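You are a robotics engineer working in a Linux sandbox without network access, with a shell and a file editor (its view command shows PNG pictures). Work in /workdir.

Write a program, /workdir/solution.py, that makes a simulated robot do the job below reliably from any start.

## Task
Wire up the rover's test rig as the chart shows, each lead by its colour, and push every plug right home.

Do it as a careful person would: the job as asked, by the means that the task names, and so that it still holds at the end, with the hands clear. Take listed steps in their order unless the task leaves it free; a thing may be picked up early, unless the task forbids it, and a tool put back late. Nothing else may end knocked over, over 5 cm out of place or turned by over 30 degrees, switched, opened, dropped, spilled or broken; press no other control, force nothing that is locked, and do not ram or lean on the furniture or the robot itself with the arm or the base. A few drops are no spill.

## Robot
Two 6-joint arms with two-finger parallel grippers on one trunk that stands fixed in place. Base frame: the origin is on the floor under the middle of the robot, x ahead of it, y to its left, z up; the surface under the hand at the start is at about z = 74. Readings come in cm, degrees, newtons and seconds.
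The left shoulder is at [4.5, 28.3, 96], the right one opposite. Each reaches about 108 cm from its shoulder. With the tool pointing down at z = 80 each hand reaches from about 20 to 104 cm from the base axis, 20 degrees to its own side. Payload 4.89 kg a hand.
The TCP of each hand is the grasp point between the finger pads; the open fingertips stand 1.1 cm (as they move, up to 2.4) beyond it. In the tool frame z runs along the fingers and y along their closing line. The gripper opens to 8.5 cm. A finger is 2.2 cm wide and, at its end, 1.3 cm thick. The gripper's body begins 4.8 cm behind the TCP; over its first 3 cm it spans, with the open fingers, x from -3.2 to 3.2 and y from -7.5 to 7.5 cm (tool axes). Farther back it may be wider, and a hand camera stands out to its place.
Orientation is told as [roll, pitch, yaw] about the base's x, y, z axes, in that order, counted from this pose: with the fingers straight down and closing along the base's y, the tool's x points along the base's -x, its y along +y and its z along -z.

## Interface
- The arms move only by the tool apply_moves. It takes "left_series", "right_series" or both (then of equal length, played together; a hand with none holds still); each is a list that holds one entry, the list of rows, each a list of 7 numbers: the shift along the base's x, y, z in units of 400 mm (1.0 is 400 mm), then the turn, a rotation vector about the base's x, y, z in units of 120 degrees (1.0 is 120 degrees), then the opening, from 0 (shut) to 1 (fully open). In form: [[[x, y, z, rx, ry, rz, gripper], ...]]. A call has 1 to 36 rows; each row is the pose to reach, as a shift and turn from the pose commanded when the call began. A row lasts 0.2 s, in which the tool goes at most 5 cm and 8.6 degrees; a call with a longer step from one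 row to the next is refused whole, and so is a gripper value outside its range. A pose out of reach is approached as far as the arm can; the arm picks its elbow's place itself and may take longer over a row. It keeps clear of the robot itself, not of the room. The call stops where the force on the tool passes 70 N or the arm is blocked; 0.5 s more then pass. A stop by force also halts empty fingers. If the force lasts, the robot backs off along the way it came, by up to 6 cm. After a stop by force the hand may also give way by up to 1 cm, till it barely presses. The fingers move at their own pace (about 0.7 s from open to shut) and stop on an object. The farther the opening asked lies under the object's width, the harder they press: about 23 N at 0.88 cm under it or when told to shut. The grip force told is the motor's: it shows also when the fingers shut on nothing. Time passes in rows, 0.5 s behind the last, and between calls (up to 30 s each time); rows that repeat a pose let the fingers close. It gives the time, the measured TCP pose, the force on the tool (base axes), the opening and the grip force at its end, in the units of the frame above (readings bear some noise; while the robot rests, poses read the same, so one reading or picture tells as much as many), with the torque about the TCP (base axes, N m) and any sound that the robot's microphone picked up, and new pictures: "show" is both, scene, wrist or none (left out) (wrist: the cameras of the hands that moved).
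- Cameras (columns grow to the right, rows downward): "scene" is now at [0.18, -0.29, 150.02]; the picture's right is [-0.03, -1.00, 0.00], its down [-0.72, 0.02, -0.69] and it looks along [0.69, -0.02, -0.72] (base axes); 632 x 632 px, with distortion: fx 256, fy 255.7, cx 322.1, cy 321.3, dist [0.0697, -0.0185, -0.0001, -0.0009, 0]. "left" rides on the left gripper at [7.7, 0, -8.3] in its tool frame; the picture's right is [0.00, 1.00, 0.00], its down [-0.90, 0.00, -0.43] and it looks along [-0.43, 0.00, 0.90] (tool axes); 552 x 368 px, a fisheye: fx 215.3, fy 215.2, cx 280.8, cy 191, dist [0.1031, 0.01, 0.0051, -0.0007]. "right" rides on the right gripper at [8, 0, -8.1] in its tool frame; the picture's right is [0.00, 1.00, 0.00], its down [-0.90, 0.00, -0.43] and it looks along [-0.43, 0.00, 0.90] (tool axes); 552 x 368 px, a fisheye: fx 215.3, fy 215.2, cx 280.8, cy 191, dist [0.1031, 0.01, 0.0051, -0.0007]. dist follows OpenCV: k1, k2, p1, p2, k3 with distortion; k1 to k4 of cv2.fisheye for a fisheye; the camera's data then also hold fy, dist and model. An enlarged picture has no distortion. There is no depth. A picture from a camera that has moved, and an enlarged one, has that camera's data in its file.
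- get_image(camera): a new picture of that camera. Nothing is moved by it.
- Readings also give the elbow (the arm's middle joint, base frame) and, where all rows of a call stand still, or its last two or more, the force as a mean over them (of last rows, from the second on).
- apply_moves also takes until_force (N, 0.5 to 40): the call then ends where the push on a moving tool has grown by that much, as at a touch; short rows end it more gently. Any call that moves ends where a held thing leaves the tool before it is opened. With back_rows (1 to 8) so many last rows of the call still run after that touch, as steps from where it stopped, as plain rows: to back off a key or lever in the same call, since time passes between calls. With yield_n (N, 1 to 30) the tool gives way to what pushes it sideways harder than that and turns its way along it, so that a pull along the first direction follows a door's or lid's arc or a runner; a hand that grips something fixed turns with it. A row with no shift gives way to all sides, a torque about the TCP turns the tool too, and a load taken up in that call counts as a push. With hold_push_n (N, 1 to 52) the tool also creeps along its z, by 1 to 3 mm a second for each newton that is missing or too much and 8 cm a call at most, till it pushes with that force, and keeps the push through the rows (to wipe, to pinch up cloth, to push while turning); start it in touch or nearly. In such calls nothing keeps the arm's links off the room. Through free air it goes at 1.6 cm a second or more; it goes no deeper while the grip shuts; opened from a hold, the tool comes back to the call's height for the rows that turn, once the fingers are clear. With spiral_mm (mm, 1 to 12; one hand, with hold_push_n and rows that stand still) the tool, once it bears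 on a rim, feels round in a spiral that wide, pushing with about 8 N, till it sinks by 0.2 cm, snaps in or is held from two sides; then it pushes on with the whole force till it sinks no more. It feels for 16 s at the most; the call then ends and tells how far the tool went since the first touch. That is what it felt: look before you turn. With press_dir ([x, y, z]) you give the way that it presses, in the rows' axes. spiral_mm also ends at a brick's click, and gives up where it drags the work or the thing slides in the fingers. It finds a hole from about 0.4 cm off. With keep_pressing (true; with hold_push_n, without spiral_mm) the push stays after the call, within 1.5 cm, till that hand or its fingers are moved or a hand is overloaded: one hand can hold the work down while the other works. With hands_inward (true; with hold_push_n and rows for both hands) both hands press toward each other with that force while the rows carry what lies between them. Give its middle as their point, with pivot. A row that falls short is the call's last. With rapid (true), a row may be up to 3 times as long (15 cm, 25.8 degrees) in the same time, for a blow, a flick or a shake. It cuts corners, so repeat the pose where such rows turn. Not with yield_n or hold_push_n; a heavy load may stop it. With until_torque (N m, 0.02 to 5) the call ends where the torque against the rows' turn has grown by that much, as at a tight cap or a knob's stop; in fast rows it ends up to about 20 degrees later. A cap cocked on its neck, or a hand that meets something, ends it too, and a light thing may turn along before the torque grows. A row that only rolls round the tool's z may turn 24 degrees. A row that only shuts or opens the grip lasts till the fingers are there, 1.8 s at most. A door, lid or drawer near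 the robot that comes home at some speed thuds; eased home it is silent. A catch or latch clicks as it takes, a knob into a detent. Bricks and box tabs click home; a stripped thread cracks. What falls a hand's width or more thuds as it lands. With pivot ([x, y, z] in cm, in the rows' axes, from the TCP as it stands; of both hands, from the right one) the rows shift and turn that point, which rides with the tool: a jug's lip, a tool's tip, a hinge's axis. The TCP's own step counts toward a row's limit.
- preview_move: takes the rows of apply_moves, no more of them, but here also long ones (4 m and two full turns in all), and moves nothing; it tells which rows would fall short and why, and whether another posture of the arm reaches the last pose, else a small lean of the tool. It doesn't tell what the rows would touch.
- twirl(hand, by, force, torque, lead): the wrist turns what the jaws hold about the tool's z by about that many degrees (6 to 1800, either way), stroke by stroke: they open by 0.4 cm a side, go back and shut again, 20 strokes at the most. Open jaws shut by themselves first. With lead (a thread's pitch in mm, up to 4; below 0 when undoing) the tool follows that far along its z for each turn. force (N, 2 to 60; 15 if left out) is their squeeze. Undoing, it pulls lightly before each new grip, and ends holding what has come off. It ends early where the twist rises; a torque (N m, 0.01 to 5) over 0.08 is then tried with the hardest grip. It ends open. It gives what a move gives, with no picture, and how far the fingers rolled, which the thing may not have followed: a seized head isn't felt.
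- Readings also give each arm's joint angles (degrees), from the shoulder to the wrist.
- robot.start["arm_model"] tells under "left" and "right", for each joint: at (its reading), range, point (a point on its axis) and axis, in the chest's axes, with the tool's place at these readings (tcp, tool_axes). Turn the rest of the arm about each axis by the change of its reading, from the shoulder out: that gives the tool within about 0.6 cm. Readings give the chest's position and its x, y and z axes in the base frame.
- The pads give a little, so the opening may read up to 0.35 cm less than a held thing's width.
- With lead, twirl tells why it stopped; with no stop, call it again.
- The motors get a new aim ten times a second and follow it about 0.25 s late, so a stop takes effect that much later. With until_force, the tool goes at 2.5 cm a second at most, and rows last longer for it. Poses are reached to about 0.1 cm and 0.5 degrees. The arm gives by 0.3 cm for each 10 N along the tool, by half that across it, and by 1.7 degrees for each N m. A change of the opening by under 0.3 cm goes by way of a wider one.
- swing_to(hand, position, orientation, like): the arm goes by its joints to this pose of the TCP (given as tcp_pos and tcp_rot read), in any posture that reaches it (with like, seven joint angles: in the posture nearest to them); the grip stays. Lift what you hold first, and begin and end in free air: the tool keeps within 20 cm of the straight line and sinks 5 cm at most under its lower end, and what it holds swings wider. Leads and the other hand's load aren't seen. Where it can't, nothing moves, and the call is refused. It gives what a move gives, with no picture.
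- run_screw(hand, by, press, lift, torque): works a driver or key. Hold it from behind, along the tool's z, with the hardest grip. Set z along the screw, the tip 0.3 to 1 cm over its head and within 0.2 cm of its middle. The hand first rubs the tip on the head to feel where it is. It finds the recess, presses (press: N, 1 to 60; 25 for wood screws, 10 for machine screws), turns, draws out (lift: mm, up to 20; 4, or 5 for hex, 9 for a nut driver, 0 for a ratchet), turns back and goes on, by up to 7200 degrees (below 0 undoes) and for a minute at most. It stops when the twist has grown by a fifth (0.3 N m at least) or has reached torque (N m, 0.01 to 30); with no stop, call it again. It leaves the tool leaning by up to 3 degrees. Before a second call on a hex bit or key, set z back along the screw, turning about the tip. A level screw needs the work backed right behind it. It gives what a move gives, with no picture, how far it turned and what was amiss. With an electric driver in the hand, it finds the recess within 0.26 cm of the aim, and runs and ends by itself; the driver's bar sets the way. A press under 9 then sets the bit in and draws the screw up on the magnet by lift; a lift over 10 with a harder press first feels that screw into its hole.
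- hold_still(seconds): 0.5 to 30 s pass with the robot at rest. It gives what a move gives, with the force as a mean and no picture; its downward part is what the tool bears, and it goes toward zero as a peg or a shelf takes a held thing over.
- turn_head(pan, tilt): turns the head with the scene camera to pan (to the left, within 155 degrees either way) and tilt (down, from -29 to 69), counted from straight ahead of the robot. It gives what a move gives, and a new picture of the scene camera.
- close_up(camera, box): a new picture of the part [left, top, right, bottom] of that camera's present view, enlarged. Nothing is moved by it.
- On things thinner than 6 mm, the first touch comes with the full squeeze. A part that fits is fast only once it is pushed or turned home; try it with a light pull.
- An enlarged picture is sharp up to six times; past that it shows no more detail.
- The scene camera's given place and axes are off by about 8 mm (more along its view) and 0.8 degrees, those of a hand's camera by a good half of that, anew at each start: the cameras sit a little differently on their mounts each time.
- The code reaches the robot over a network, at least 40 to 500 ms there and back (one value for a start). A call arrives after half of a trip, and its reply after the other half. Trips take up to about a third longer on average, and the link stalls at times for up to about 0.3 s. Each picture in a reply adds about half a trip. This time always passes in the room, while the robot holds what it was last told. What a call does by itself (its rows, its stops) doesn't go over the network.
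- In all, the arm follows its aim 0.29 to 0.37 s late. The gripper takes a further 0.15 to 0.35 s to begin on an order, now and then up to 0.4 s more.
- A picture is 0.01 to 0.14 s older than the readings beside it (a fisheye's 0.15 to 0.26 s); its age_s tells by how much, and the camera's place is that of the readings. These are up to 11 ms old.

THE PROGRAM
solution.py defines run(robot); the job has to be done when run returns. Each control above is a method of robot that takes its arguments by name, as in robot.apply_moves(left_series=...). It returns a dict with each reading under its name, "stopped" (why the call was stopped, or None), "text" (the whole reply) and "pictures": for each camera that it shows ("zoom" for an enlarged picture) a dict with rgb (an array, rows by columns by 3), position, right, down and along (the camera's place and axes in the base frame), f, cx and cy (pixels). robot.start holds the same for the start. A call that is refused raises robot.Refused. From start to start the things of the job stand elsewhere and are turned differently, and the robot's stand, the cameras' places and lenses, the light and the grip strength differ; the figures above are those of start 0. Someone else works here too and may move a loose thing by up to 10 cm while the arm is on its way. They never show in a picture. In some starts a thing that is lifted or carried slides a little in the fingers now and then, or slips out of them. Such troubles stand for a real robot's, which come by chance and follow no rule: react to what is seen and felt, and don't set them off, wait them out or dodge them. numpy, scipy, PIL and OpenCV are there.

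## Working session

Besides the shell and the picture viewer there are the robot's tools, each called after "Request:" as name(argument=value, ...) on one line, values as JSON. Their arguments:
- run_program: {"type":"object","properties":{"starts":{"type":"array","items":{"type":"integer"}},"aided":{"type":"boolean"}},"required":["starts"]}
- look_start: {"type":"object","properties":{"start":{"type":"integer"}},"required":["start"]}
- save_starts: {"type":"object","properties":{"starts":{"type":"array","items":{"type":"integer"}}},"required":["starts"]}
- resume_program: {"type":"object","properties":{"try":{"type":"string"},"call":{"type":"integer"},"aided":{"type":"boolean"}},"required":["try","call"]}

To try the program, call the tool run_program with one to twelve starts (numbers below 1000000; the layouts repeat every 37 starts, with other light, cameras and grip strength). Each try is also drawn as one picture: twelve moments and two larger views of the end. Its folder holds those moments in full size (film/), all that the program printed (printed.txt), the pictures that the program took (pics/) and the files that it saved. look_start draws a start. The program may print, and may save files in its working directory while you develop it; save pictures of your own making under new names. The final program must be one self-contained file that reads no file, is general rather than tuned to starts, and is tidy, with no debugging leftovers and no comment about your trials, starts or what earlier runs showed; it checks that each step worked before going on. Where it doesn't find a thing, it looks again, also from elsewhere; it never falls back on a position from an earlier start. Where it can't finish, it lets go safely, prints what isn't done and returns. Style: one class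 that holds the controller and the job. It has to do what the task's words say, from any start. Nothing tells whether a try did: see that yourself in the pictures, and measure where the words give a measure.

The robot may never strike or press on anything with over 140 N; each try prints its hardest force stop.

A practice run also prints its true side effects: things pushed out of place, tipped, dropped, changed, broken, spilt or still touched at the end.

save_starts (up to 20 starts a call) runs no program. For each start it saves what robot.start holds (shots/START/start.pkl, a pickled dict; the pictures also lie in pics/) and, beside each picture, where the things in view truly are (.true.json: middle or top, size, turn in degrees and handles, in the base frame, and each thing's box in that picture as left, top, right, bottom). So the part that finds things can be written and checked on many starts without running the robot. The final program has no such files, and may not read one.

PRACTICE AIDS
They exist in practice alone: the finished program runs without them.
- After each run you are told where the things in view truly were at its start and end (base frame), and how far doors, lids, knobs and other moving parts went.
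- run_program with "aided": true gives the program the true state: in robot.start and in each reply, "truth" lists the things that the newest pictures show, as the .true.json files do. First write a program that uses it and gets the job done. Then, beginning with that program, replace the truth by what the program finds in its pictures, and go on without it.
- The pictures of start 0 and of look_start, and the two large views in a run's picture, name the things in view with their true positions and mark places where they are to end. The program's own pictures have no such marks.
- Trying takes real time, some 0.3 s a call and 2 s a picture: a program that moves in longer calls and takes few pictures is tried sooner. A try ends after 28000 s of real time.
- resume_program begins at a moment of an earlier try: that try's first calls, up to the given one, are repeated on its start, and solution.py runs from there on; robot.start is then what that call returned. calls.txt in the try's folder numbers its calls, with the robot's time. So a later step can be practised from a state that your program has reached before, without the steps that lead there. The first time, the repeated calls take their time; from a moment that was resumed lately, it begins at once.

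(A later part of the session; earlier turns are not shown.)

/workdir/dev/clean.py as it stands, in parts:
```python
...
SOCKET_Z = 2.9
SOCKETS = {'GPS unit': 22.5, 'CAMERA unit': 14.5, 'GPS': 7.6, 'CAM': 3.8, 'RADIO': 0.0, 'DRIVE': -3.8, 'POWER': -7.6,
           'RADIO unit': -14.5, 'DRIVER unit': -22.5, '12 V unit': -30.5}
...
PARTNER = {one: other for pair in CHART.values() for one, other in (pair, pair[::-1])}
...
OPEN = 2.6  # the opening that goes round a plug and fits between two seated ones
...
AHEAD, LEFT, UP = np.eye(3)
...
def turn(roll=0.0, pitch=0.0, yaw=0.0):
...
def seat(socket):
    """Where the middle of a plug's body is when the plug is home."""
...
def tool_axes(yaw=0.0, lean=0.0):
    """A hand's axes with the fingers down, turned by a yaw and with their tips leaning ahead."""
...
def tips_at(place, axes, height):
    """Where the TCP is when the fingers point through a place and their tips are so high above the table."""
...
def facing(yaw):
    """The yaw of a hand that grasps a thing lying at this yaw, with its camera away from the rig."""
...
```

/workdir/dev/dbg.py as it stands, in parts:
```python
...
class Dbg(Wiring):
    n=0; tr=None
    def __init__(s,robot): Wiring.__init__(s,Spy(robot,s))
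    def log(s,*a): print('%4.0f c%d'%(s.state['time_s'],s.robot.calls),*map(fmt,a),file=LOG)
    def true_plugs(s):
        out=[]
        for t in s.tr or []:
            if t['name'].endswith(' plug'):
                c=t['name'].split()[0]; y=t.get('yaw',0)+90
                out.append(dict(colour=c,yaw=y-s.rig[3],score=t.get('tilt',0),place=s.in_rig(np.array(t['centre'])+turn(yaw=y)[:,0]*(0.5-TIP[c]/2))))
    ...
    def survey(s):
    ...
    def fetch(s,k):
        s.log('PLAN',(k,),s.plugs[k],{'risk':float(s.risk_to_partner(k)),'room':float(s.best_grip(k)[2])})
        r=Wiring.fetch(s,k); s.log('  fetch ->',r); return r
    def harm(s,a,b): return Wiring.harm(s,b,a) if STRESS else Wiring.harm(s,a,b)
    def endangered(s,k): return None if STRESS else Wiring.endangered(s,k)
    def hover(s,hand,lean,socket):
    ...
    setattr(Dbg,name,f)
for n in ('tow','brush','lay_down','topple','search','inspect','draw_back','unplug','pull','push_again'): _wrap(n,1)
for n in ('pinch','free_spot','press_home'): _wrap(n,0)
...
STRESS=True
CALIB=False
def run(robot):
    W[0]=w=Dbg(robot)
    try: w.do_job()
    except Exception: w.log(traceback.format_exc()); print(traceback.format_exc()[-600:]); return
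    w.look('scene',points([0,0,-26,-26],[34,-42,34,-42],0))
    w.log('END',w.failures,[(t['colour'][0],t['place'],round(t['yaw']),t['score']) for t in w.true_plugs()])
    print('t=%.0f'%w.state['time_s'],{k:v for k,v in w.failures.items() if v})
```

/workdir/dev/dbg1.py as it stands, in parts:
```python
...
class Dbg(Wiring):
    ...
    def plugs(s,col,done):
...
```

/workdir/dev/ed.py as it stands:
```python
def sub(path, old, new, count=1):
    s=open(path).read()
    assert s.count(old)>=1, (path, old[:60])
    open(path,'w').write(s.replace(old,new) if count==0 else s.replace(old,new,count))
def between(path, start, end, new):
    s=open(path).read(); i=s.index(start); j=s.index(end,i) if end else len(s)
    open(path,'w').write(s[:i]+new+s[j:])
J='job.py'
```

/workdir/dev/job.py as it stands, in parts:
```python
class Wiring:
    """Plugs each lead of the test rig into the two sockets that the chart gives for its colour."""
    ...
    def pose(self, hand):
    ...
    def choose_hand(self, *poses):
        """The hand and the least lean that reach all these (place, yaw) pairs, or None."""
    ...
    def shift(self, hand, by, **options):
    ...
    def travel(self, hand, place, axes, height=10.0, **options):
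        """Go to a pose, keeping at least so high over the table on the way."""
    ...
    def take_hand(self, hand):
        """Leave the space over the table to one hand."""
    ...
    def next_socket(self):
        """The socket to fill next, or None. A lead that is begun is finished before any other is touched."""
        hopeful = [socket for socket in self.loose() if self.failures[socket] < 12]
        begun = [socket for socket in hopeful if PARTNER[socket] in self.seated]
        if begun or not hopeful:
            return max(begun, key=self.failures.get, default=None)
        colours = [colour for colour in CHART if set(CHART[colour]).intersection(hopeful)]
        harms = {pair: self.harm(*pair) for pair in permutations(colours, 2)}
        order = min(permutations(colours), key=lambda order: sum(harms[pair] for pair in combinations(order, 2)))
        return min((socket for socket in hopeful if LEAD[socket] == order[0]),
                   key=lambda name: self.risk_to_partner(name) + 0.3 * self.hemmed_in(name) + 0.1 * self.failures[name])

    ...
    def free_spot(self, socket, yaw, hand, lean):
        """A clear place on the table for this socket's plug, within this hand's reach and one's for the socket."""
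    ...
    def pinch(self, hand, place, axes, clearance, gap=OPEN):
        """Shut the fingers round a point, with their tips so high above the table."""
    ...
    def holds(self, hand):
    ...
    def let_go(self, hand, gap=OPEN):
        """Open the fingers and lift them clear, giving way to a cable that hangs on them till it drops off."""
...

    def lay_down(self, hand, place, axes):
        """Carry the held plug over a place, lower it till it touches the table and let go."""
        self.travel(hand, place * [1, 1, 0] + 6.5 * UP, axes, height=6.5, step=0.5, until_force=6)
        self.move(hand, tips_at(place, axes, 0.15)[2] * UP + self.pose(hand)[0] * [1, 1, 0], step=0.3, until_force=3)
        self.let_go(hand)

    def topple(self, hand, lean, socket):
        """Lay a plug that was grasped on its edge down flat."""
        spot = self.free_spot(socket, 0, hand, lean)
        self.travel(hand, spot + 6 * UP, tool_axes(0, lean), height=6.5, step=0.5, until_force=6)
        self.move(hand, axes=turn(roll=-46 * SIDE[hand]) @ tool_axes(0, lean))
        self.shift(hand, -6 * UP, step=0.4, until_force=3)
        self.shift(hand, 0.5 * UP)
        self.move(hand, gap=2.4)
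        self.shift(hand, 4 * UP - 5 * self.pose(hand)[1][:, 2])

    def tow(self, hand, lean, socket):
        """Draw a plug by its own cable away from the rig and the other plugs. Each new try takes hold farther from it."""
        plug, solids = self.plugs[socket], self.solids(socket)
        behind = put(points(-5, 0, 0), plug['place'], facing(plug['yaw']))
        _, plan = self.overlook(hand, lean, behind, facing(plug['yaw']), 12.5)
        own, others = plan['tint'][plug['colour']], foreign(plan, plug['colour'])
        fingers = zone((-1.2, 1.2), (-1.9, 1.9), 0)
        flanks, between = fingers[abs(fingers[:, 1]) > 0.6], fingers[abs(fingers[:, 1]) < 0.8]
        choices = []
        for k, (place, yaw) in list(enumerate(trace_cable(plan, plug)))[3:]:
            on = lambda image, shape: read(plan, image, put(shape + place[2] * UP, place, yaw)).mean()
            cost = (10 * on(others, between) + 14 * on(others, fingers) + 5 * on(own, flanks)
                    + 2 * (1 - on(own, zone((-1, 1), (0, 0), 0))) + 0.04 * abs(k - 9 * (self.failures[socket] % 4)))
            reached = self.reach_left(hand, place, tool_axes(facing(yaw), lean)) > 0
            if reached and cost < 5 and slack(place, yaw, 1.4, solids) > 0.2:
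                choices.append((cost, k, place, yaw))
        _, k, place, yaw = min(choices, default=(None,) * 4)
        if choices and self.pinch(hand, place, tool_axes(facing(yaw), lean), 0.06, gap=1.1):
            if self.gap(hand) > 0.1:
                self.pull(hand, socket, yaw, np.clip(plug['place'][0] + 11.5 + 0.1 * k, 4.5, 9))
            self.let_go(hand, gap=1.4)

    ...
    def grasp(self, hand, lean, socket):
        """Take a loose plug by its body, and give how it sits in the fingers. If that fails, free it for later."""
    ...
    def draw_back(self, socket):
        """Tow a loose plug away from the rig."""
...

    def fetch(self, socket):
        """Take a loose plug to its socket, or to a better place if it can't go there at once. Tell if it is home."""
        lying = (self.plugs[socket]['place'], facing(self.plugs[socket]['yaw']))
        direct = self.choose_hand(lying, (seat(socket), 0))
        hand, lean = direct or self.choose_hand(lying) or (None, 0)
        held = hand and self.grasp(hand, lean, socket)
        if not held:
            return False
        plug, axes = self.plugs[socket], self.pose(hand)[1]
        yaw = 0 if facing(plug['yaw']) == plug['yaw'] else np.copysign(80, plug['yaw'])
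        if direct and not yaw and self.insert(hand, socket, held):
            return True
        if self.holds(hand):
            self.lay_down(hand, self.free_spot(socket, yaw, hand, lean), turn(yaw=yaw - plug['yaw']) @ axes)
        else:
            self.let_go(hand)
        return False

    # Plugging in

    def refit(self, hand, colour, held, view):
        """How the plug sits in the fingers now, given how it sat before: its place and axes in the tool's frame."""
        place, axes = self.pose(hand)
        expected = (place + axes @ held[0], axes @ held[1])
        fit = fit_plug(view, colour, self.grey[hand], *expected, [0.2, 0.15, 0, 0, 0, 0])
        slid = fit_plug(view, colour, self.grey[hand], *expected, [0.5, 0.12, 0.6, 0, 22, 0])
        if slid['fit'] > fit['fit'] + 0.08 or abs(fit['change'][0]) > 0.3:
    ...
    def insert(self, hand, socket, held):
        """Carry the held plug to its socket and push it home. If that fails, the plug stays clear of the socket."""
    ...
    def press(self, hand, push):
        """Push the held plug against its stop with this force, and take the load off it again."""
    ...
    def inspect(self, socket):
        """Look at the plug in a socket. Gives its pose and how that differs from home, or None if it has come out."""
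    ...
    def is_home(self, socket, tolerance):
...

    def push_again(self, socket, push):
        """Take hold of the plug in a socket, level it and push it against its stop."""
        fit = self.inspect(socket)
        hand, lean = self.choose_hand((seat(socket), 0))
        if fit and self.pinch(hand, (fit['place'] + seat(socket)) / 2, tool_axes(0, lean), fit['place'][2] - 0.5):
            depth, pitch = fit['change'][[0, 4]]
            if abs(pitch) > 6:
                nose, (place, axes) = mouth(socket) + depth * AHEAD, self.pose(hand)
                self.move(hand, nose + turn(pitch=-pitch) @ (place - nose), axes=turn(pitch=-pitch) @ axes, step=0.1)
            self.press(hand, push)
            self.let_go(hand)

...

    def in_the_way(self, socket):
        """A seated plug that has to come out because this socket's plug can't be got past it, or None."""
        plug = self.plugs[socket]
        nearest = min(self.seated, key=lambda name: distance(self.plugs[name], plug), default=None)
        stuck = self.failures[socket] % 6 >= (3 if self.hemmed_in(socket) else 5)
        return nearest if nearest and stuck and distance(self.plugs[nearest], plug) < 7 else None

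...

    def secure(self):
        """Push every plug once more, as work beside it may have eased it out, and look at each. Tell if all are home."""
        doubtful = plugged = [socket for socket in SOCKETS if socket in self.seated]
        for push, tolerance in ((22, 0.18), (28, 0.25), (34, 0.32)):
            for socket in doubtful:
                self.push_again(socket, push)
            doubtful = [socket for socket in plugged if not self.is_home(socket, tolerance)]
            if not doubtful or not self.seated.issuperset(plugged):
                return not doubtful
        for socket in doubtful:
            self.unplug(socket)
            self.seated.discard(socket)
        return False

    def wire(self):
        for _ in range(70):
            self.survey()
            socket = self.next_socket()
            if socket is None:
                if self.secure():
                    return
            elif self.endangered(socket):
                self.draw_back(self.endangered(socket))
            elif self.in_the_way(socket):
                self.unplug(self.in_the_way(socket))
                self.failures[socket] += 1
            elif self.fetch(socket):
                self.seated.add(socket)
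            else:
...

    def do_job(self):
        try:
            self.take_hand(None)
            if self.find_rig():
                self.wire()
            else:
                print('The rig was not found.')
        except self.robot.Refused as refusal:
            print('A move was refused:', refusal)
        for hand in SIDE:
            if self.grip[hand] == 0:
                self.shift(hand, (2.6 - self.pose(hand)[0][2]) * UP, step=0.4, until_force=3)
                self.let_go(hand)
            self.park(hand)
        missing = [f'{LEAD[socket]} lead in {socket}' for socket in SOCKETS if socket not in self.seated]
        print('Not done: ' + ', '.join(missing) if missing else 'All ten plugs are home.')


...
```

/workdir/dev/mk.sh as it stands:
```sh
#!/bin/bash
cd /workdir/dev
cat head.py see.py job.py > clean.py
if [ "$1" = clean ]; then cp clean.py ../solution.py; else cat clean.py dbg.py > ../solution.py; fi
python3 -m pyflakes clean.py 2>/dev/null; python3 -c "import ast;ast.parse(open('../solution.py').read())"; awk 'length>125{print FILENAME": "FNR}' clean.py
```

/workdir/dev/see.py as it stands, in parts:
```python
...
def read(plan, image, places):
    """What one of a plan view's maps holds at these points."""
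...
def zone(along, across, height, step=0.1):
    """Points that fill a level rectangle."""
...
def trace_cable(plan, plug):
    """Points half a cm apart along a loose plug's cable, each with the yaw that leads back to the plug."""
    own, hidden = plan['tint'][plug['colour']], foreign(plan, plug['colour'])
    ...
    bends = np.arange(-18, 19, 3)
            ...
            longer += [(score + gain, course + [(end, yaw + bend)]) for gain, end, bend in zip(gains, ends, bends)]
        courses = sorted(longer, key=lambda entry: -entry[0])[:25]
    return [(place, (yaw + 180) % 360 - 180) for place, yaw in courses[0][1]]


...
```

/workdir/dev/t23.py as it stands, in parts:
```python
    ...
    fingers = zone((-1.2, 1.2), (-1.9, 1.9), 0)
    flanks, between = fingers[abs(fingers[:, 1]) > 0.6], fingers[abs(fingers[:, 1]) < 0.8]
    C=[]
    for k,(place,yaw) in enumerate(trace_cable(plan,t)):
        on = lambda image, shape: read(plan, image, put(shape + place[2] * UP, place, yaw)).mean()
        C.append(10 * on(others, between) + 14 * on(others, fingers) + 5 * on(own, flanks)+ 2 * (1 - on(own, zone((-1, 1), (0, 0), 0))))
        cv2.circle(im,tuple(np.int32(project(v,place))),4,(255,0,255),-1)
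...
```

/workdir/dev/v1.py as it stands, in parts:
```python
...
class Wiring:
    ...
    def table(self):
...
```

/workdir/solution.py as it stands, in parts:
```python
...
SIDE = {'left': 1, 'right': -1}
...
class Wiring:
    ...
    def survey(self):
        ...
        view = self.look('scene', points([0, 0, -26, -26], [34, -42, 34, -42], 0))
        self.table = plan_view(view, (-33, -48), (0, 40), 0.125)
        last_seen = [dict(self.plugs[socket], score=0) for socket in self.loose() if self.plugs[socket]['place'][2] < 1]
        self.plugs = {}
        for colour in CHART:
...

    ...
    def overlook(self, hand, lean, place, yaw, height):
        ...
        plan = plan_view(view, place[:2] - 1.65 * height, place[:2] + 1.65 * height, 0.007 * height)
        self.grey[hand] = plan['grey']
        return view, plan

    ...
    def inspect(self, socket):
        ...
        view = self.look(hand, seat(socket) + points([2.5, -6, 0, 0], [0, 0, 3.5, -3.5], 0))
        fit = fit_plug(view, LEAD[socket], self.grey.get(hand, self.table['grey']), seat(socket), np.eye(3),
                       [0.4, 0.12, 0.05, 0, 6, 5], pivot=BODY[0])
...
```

View /workdir/dev/o.png

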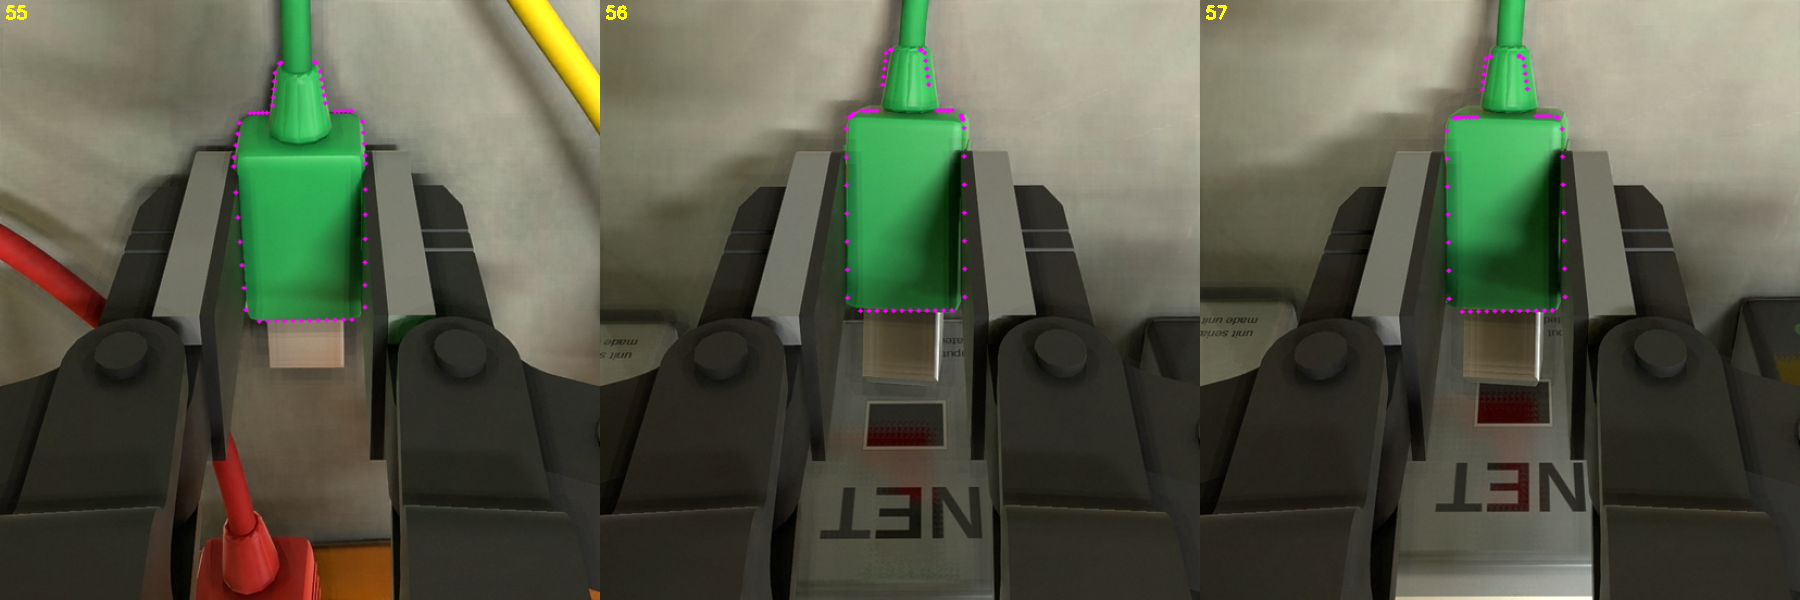

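```bash
cd /workdir/dev; for f in head see job; do cp $f.py ${f}_v7.py; done; python3 - <<'E'
exec(open('ed.py').read())
sub('see.py','''        courses = sorted(longer, key=lambda entry: -entry[0])[:25]
''','''        distinct = {(*np.round(course[-1][0] / 0.2), course[-1][1] // 9): (score, course)
                    for score, course in sorted(longer, key=lambda entry: entry[0])}
        courses = sorted(distinct.values(), key=lambda entry: -entry[0])[:150]
''')
sub(J,'''        flanks, between = fingers[abs(fingers[:, 1]) > 0.6], fingers[abs(fingers[:, 1]) < 0.8]
''','''        flanks, between = fingers[abs(fingers[:, 1]) > 0.6], fingers[abs(fingers[:, 1]) < 0.8]
''')
sub(J,'''            cost = (10 * on(others, between) + 14 * on(others, fingers) + 5 * on(own, flanks)
                    + 2 * (1 - on(own, zone((-1, 1), (0, 0), 0))) + 0.04 * abs(k - 9 * (self.failures[socket] % 4)))''',
'''            cost = (10 * on(others, between) + 14 * max(on(others, fingers + lift * UP) for lift in (0, 2.5))
                    + 5 * on(own, flanks) + 2 * (1 - on(own, zone((-1, 1), (0, 0), 0)))
                    + 0.04 * abs(k - 14 * (self.failures[socket] % 3)))''')
sub(J,'''        """The socket to fill next, or None. A lead that is begun is finished before any other is touched."""''',
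'''        """The socket to fill next, or None. A lead that is begun or troublesome is finished before any other."""''')
sub(J,'if PARTNER[socket] in self.seated]','if PARTNER[socket] in self.seated or self.failures[socket] > 3]')
between(J,'    def fetch(self, socket):','    # Plugging in','''    def fetch(self, socket):
        """Take a loose plug to its socket, or to a better place if it can't go there at once. Tell if it is home."""
        lying = (self.plugs[socket]['place'], facing(self.plugs[socket]['yaw']))
        direct = self.choose_hand(lying, (seat(socket), 0))
        hand, lean = direct or self.choose_hand(lying) or (None, 0)
        held = hand and self.grasp(hand, lean, socket)
        if held:
            plug, axes = self.plugs[socket], self.pose(hand)[1]
            yaw = 0 if facing(plug['yaw']) == plug['yaw'] else np.copysign(80, plug['yaw'])
            if yaw or not direct or not self.insert(hand, socket, held):
                self.lay_down(hand, self.free_spot(socket, yaw, hand, lean), turn(yaw=yaw - plug['yaw']) @ axes)
        return socket in self.seated

''')
between(J,'    def lay_down(self','    def topple(','''    def lay_down(self, hand, place, axes):
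        """Carry the held plug over a place, lower it till it touches the table and let go."""
        if self.holds(hand):
            self.travel(hand, place * [1, 1, 0] + 6.5 * UP, axes, height=6.5, step=0.5, until_force=6)
            self.shift(hand, (tips_at(place, axes, 0.15) - self.pose(hand)[0]) * UP, step=0.3, until_force=3)
        self.let_go(hand)

''')
sub(J,'''                self.let_go(hand)
                return True
''','''                self.let_go(hand)
                self.seated.add(socket)
                self.failures[socket] = 0
                return True
''')
between(J,'    def push_again(self','    def in_the_way(','''    def push_again(self, socket, anew):
        """Push the plug in a socket against its stop. If it had come loose, or if so asked, plug it in anew."""
        fit = self.inspect(socket)
        hand, lean = self.choose_hand((seat(socket), 0))
        if fit and self.pinch(hand, (fit['place'] + seat(socket)) / 2, tool_axes(0, lean), fit['place'][2] - 0.5):
            before = self.pose(hand)[0]
            self.press(hand, 22)
            place, axes = self.pose(hand)
            if not anew and (place - before)[0] < 0.25:
                self.let_go(hand)
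            elif self.pull_out(hand, socket) and not self.insert(hand, socket, ((seat(socket) - place) @ axes, axes.T)):
                self.lay_down(hand, self.free_spot(socket, 0, hand, lean), tool_axes(0, lean))

    def pull_out(self, hand, socket):
        """Draw the held plug out of its socket and tell if it came. If it doesn't, leave it there pushed home."""
        if self.shift(hand, -3 * AHEAD, step=0.2, until_force=30):
            self.seated.discard(socket)
            return True
        self.press(hand, 24)
        self.let_go(hand)
        return False

    def unplug(self, socket):
        """Take a plug out of its socket again and lay it down."""
        hand, lean = self.choose_hand((seat(socket), 0))
        self.take_hand(hand)
        self.travel(hand, seat(socket) + 7 * UP, tool_axes(0, lean), gap=OPEN, step=4.5, rest=2)
        if self.pinch(hand, seat(socket), tool_axes(0, lean), SOCKET_Z - 0.5) and self.pull_out(hand, socket):
            self.lay_down(hand, self.free_spot(socket, 0, hand, lean), tool_axes(0, lean))

''')
between(J,'    def secure(self):','    def do_job(','''    def secure(self):
        """Push every plug once more, as work beside it may have eased it out, and look at each. Tell if none came out."""
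        doubtful = plugged = [socket for socket in SOCKETS if socket in self.seated]
        for tolerance in (0.18, 0.25, 0.32):
            for socket in doubtful:
                self.push_again(socket, anew=doubtful is not plugged)
            doubtful = [socket for socket in plugged if socket in self.seated and not self.is_home(socket, tolerance)]
            if not doubtful or not self.seated.issuperset(plugged):
                return self.seated.issuperset(plugged)
        self.seated.difference_update(doubtful)
        return True

    def wire(self):
        for _ in range(70):
            self.survey()
            socket = self.next_socket()
            if socket is None:
                if self.secure():
                    return
            elif self.endangered(socket):
                self.draw_back(self.endangered(socket))
            elif self.in_the_way(socket):
                self.unplug(self.in_the_way(socket))
                self.failures[socket] += 1
            elif not self.fetch(socket):
                self.failures[socket] += 1

''')
sub('dbg.py',"    def endangered(","""    def push_again(s,k,anew):
        s.log('PUSH_AGAIN',k,anew); Wiring.push_again(s,k,anew or (RESEAT and k not in s.done)); s.done=s.done+(k,); s.log('  push_again ->',k in s.seated)
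    done=()
    def endangered(""")
sub('dbg.py',",'pull','push_again')",",'pull')")
sub('dbg.py',"CALIB=False","CALIB=False\nRESEAT=True")
sub('dbg.py',"print('t=%.0f'%w.state['time_s'],{k:v for k,v in w.failures.items() if v})","print('t=%.0f'%w.state['time_s'],w.nf)")
sub('dbg.py',"s.log('  fetch ->',r); return r","s.log('  fetch ->',r); s.nf=s.nf+([] if r else [k]); return r")
sub('dbg.py',"n=0; tr=None","n=0; tr=None; nf=[]")
E
./mk.sh; sed -i 's/14 \* on(others, fingers)/14 * max(on(others, fingers+l*UP) for l in (0,2.5))/' t23.py; time python3 t23.py 020_start50:62,65,68,89:green 020_start44:34,37,40,64:green
```

```text
020_start50 62 [6.7 6.6 6.7 6.5 6.4 6.4 6.3 6.2 6.1 5.3 4.9 4.3 4.3 4.3 4.2 3.9 3.2 2.8 1.9 1.1 0.6 0.2 0.  0.  0.  0.1 0.  0.  0.  0.  0.  0.  0.  0.  0.1]
020_start50 65 [6.7 6.5 6.5 6.4 6.4 6.3 6.3 6.3 6.  5.4 5.  4.4 4.3 4.2 4.2 3.6 3.1 2.6 2.2 1.2 0.6 0.2 0.  0.  0.  0.  0.  0.  0.  0.  0.  0.1 0.1 0.1 0.1]
020_start50 68 [6.8 6.6 6.6 6.4 6.4 6.3 6.3 6.1 6.1 5.2 4.8 4.3 4.3 4.3 4.2 3.7 3.2 2.7 2.3 1.2 0.6 0.1 0.  0.  0.  0.  0.  0.  0.  0.  0.  0.  0.  0.  0.1]
020_start50 89 [6.1 5.2 4.5 4.2 4.3 4.4 4.4 4.3 3.9 3.3 2.6 2.1 1.7 1.5 1.5 1.5 1.3 1.  0.7 0.3 0.  0.  0.  0.  0.  0.  0.  0.  0.  0.  0.  0.  0.  0.  0.1]
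020_start44 34 [5.2 5.  5.  4.9 2.8 2.3 0.7 0.  0.1 0.3 0.7 0.9 1.  1.  0.8 0.6 0.4 0.4 0.8 1.2 1.5 1.9 2.8 4.2 5.1 5.  4.4 3.1 1.6 0.7 0.4 0.3 0.3 0.4 0.6]
020_start44 37 [0.3 2.4 5.  5.1 5.1 5.  2.9 2.2 0.5 0.3 0.6 0.9 1.2 1.3 1.2 0.9 0.7 0.7 1.1 1.4 1.6 2.2 3.3 4.8 5.1 4.7 4.  2.2 1.1 0.6 0.3 0.3 0.4 0.3 0.5]
020_start44 40 [0.2 0.1 2.6 5.  4.9 4.9 4.9 2.7 2.1 0.3 0.4 0.7 1.  1.2 1.1 1.  0.8 0.9 1.2 1.5 1.8 2.6 3.9 5.  5.1 4.7 3.5 1.8 0.9 0.5 0.2 0.3 0.3 0.4 0.7]
020_start44 64 [1.1 0.8 0.5 0.2 0.1 0.1 0.2 0.1 0.1 4.4 5.4 6.4 7.9 9.1 6.9 5.1 4.  2.6 1.5 0.9 0.5 0.2 0.2 0.1 0.  0.  0.  0.  0.  0.1 0.3 0.2 0.3 0.2 0.3]
real	0m17.035s
user	0m17.049s
sys	0m0.236s
```

View /workdir/dev/o.png

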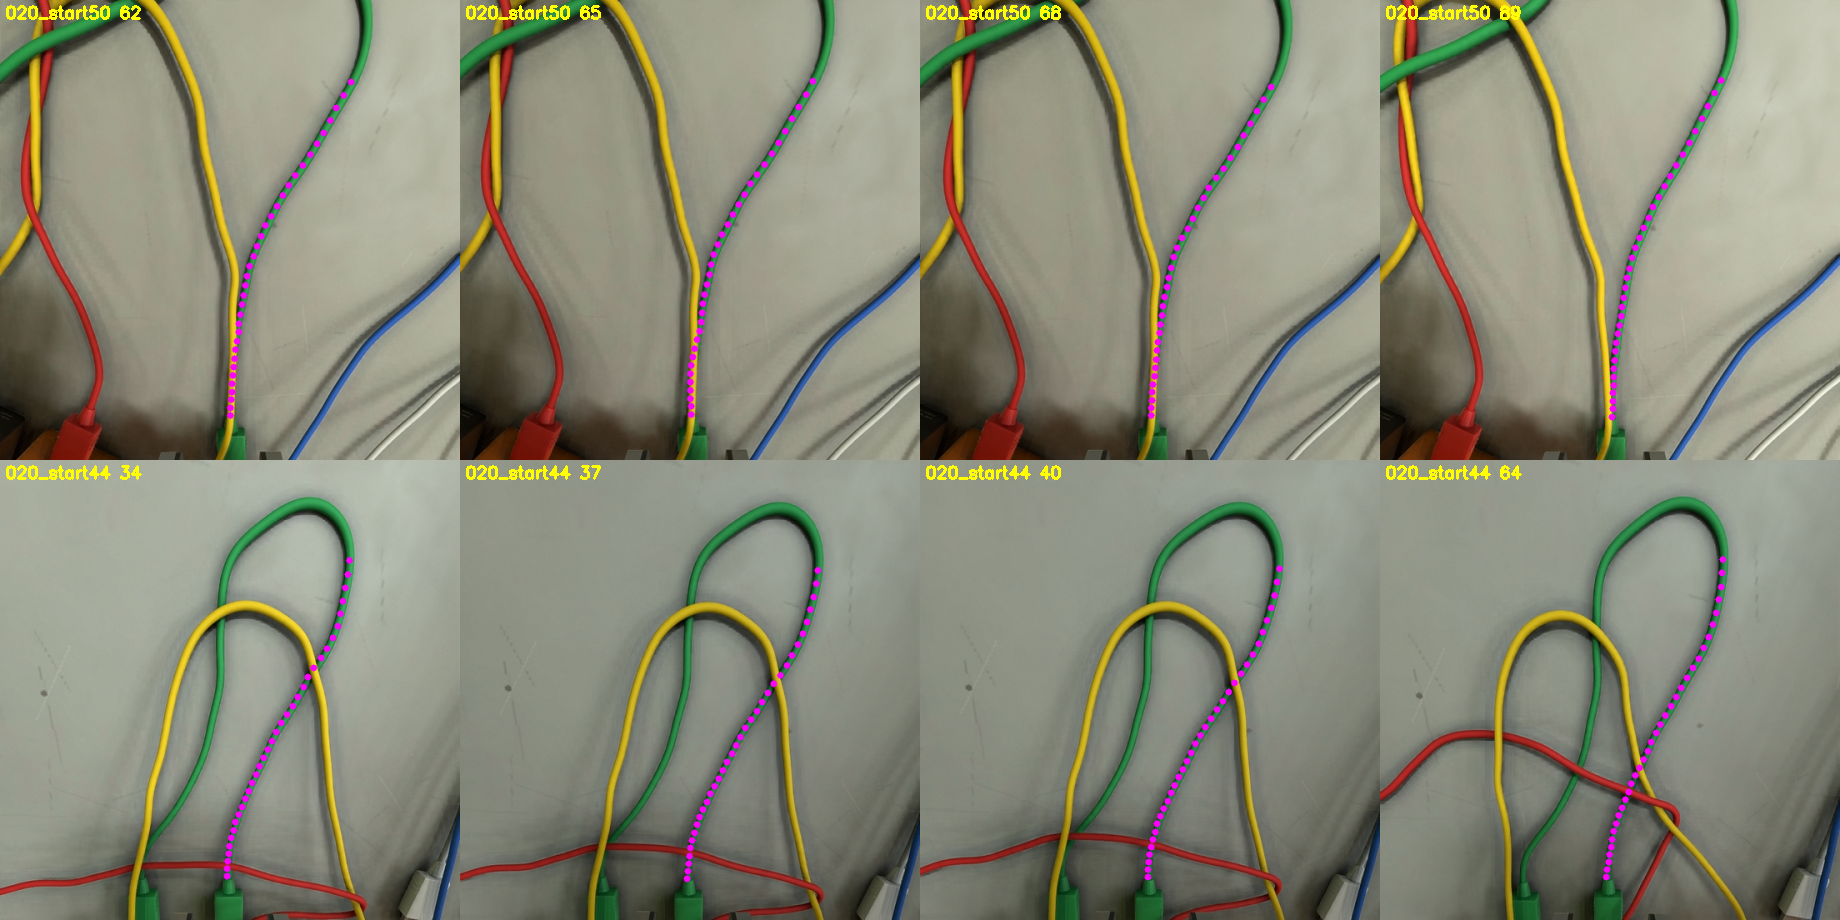

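```bash
cd /workdir/dev; python3 - <<'E'
exec(open('ed.py').read())
sub(J,"self.grey.get(hand, self.table['grey'])","self.grey[hand]")
sub(J,"""(0, 40), 0.125)
""","""(0, 40), 0.125)
        self.grey = self.grey or dict.fromkeys(SIDE, self.table['grey'])
""")
E
./mk.sh; tail -12 ../solution.py
```

```text
_way=way_in
def way_in(*a): r=_way(*a); W[0].log('   way',r); return r
STRESS=True
CALIB=False
RESEAT=True
def run(robot):
    W[0]=w=Dbg(robot)
    try: w.do_job()
    except Exception: w.log(traceback.format_exc()); print(traceback.format_exc()[-600:]); return
    w.look('scene',points([0,0,-26,-26],[34,-42,34,-42],0))
    w.log('END',w.failures,[(t['colour'][0],t['place'],round(t['yaw']),t['score']) for t in w.true_plugs()])
    print('t=%.0f'%w.state['time_s'],w.nf)
```

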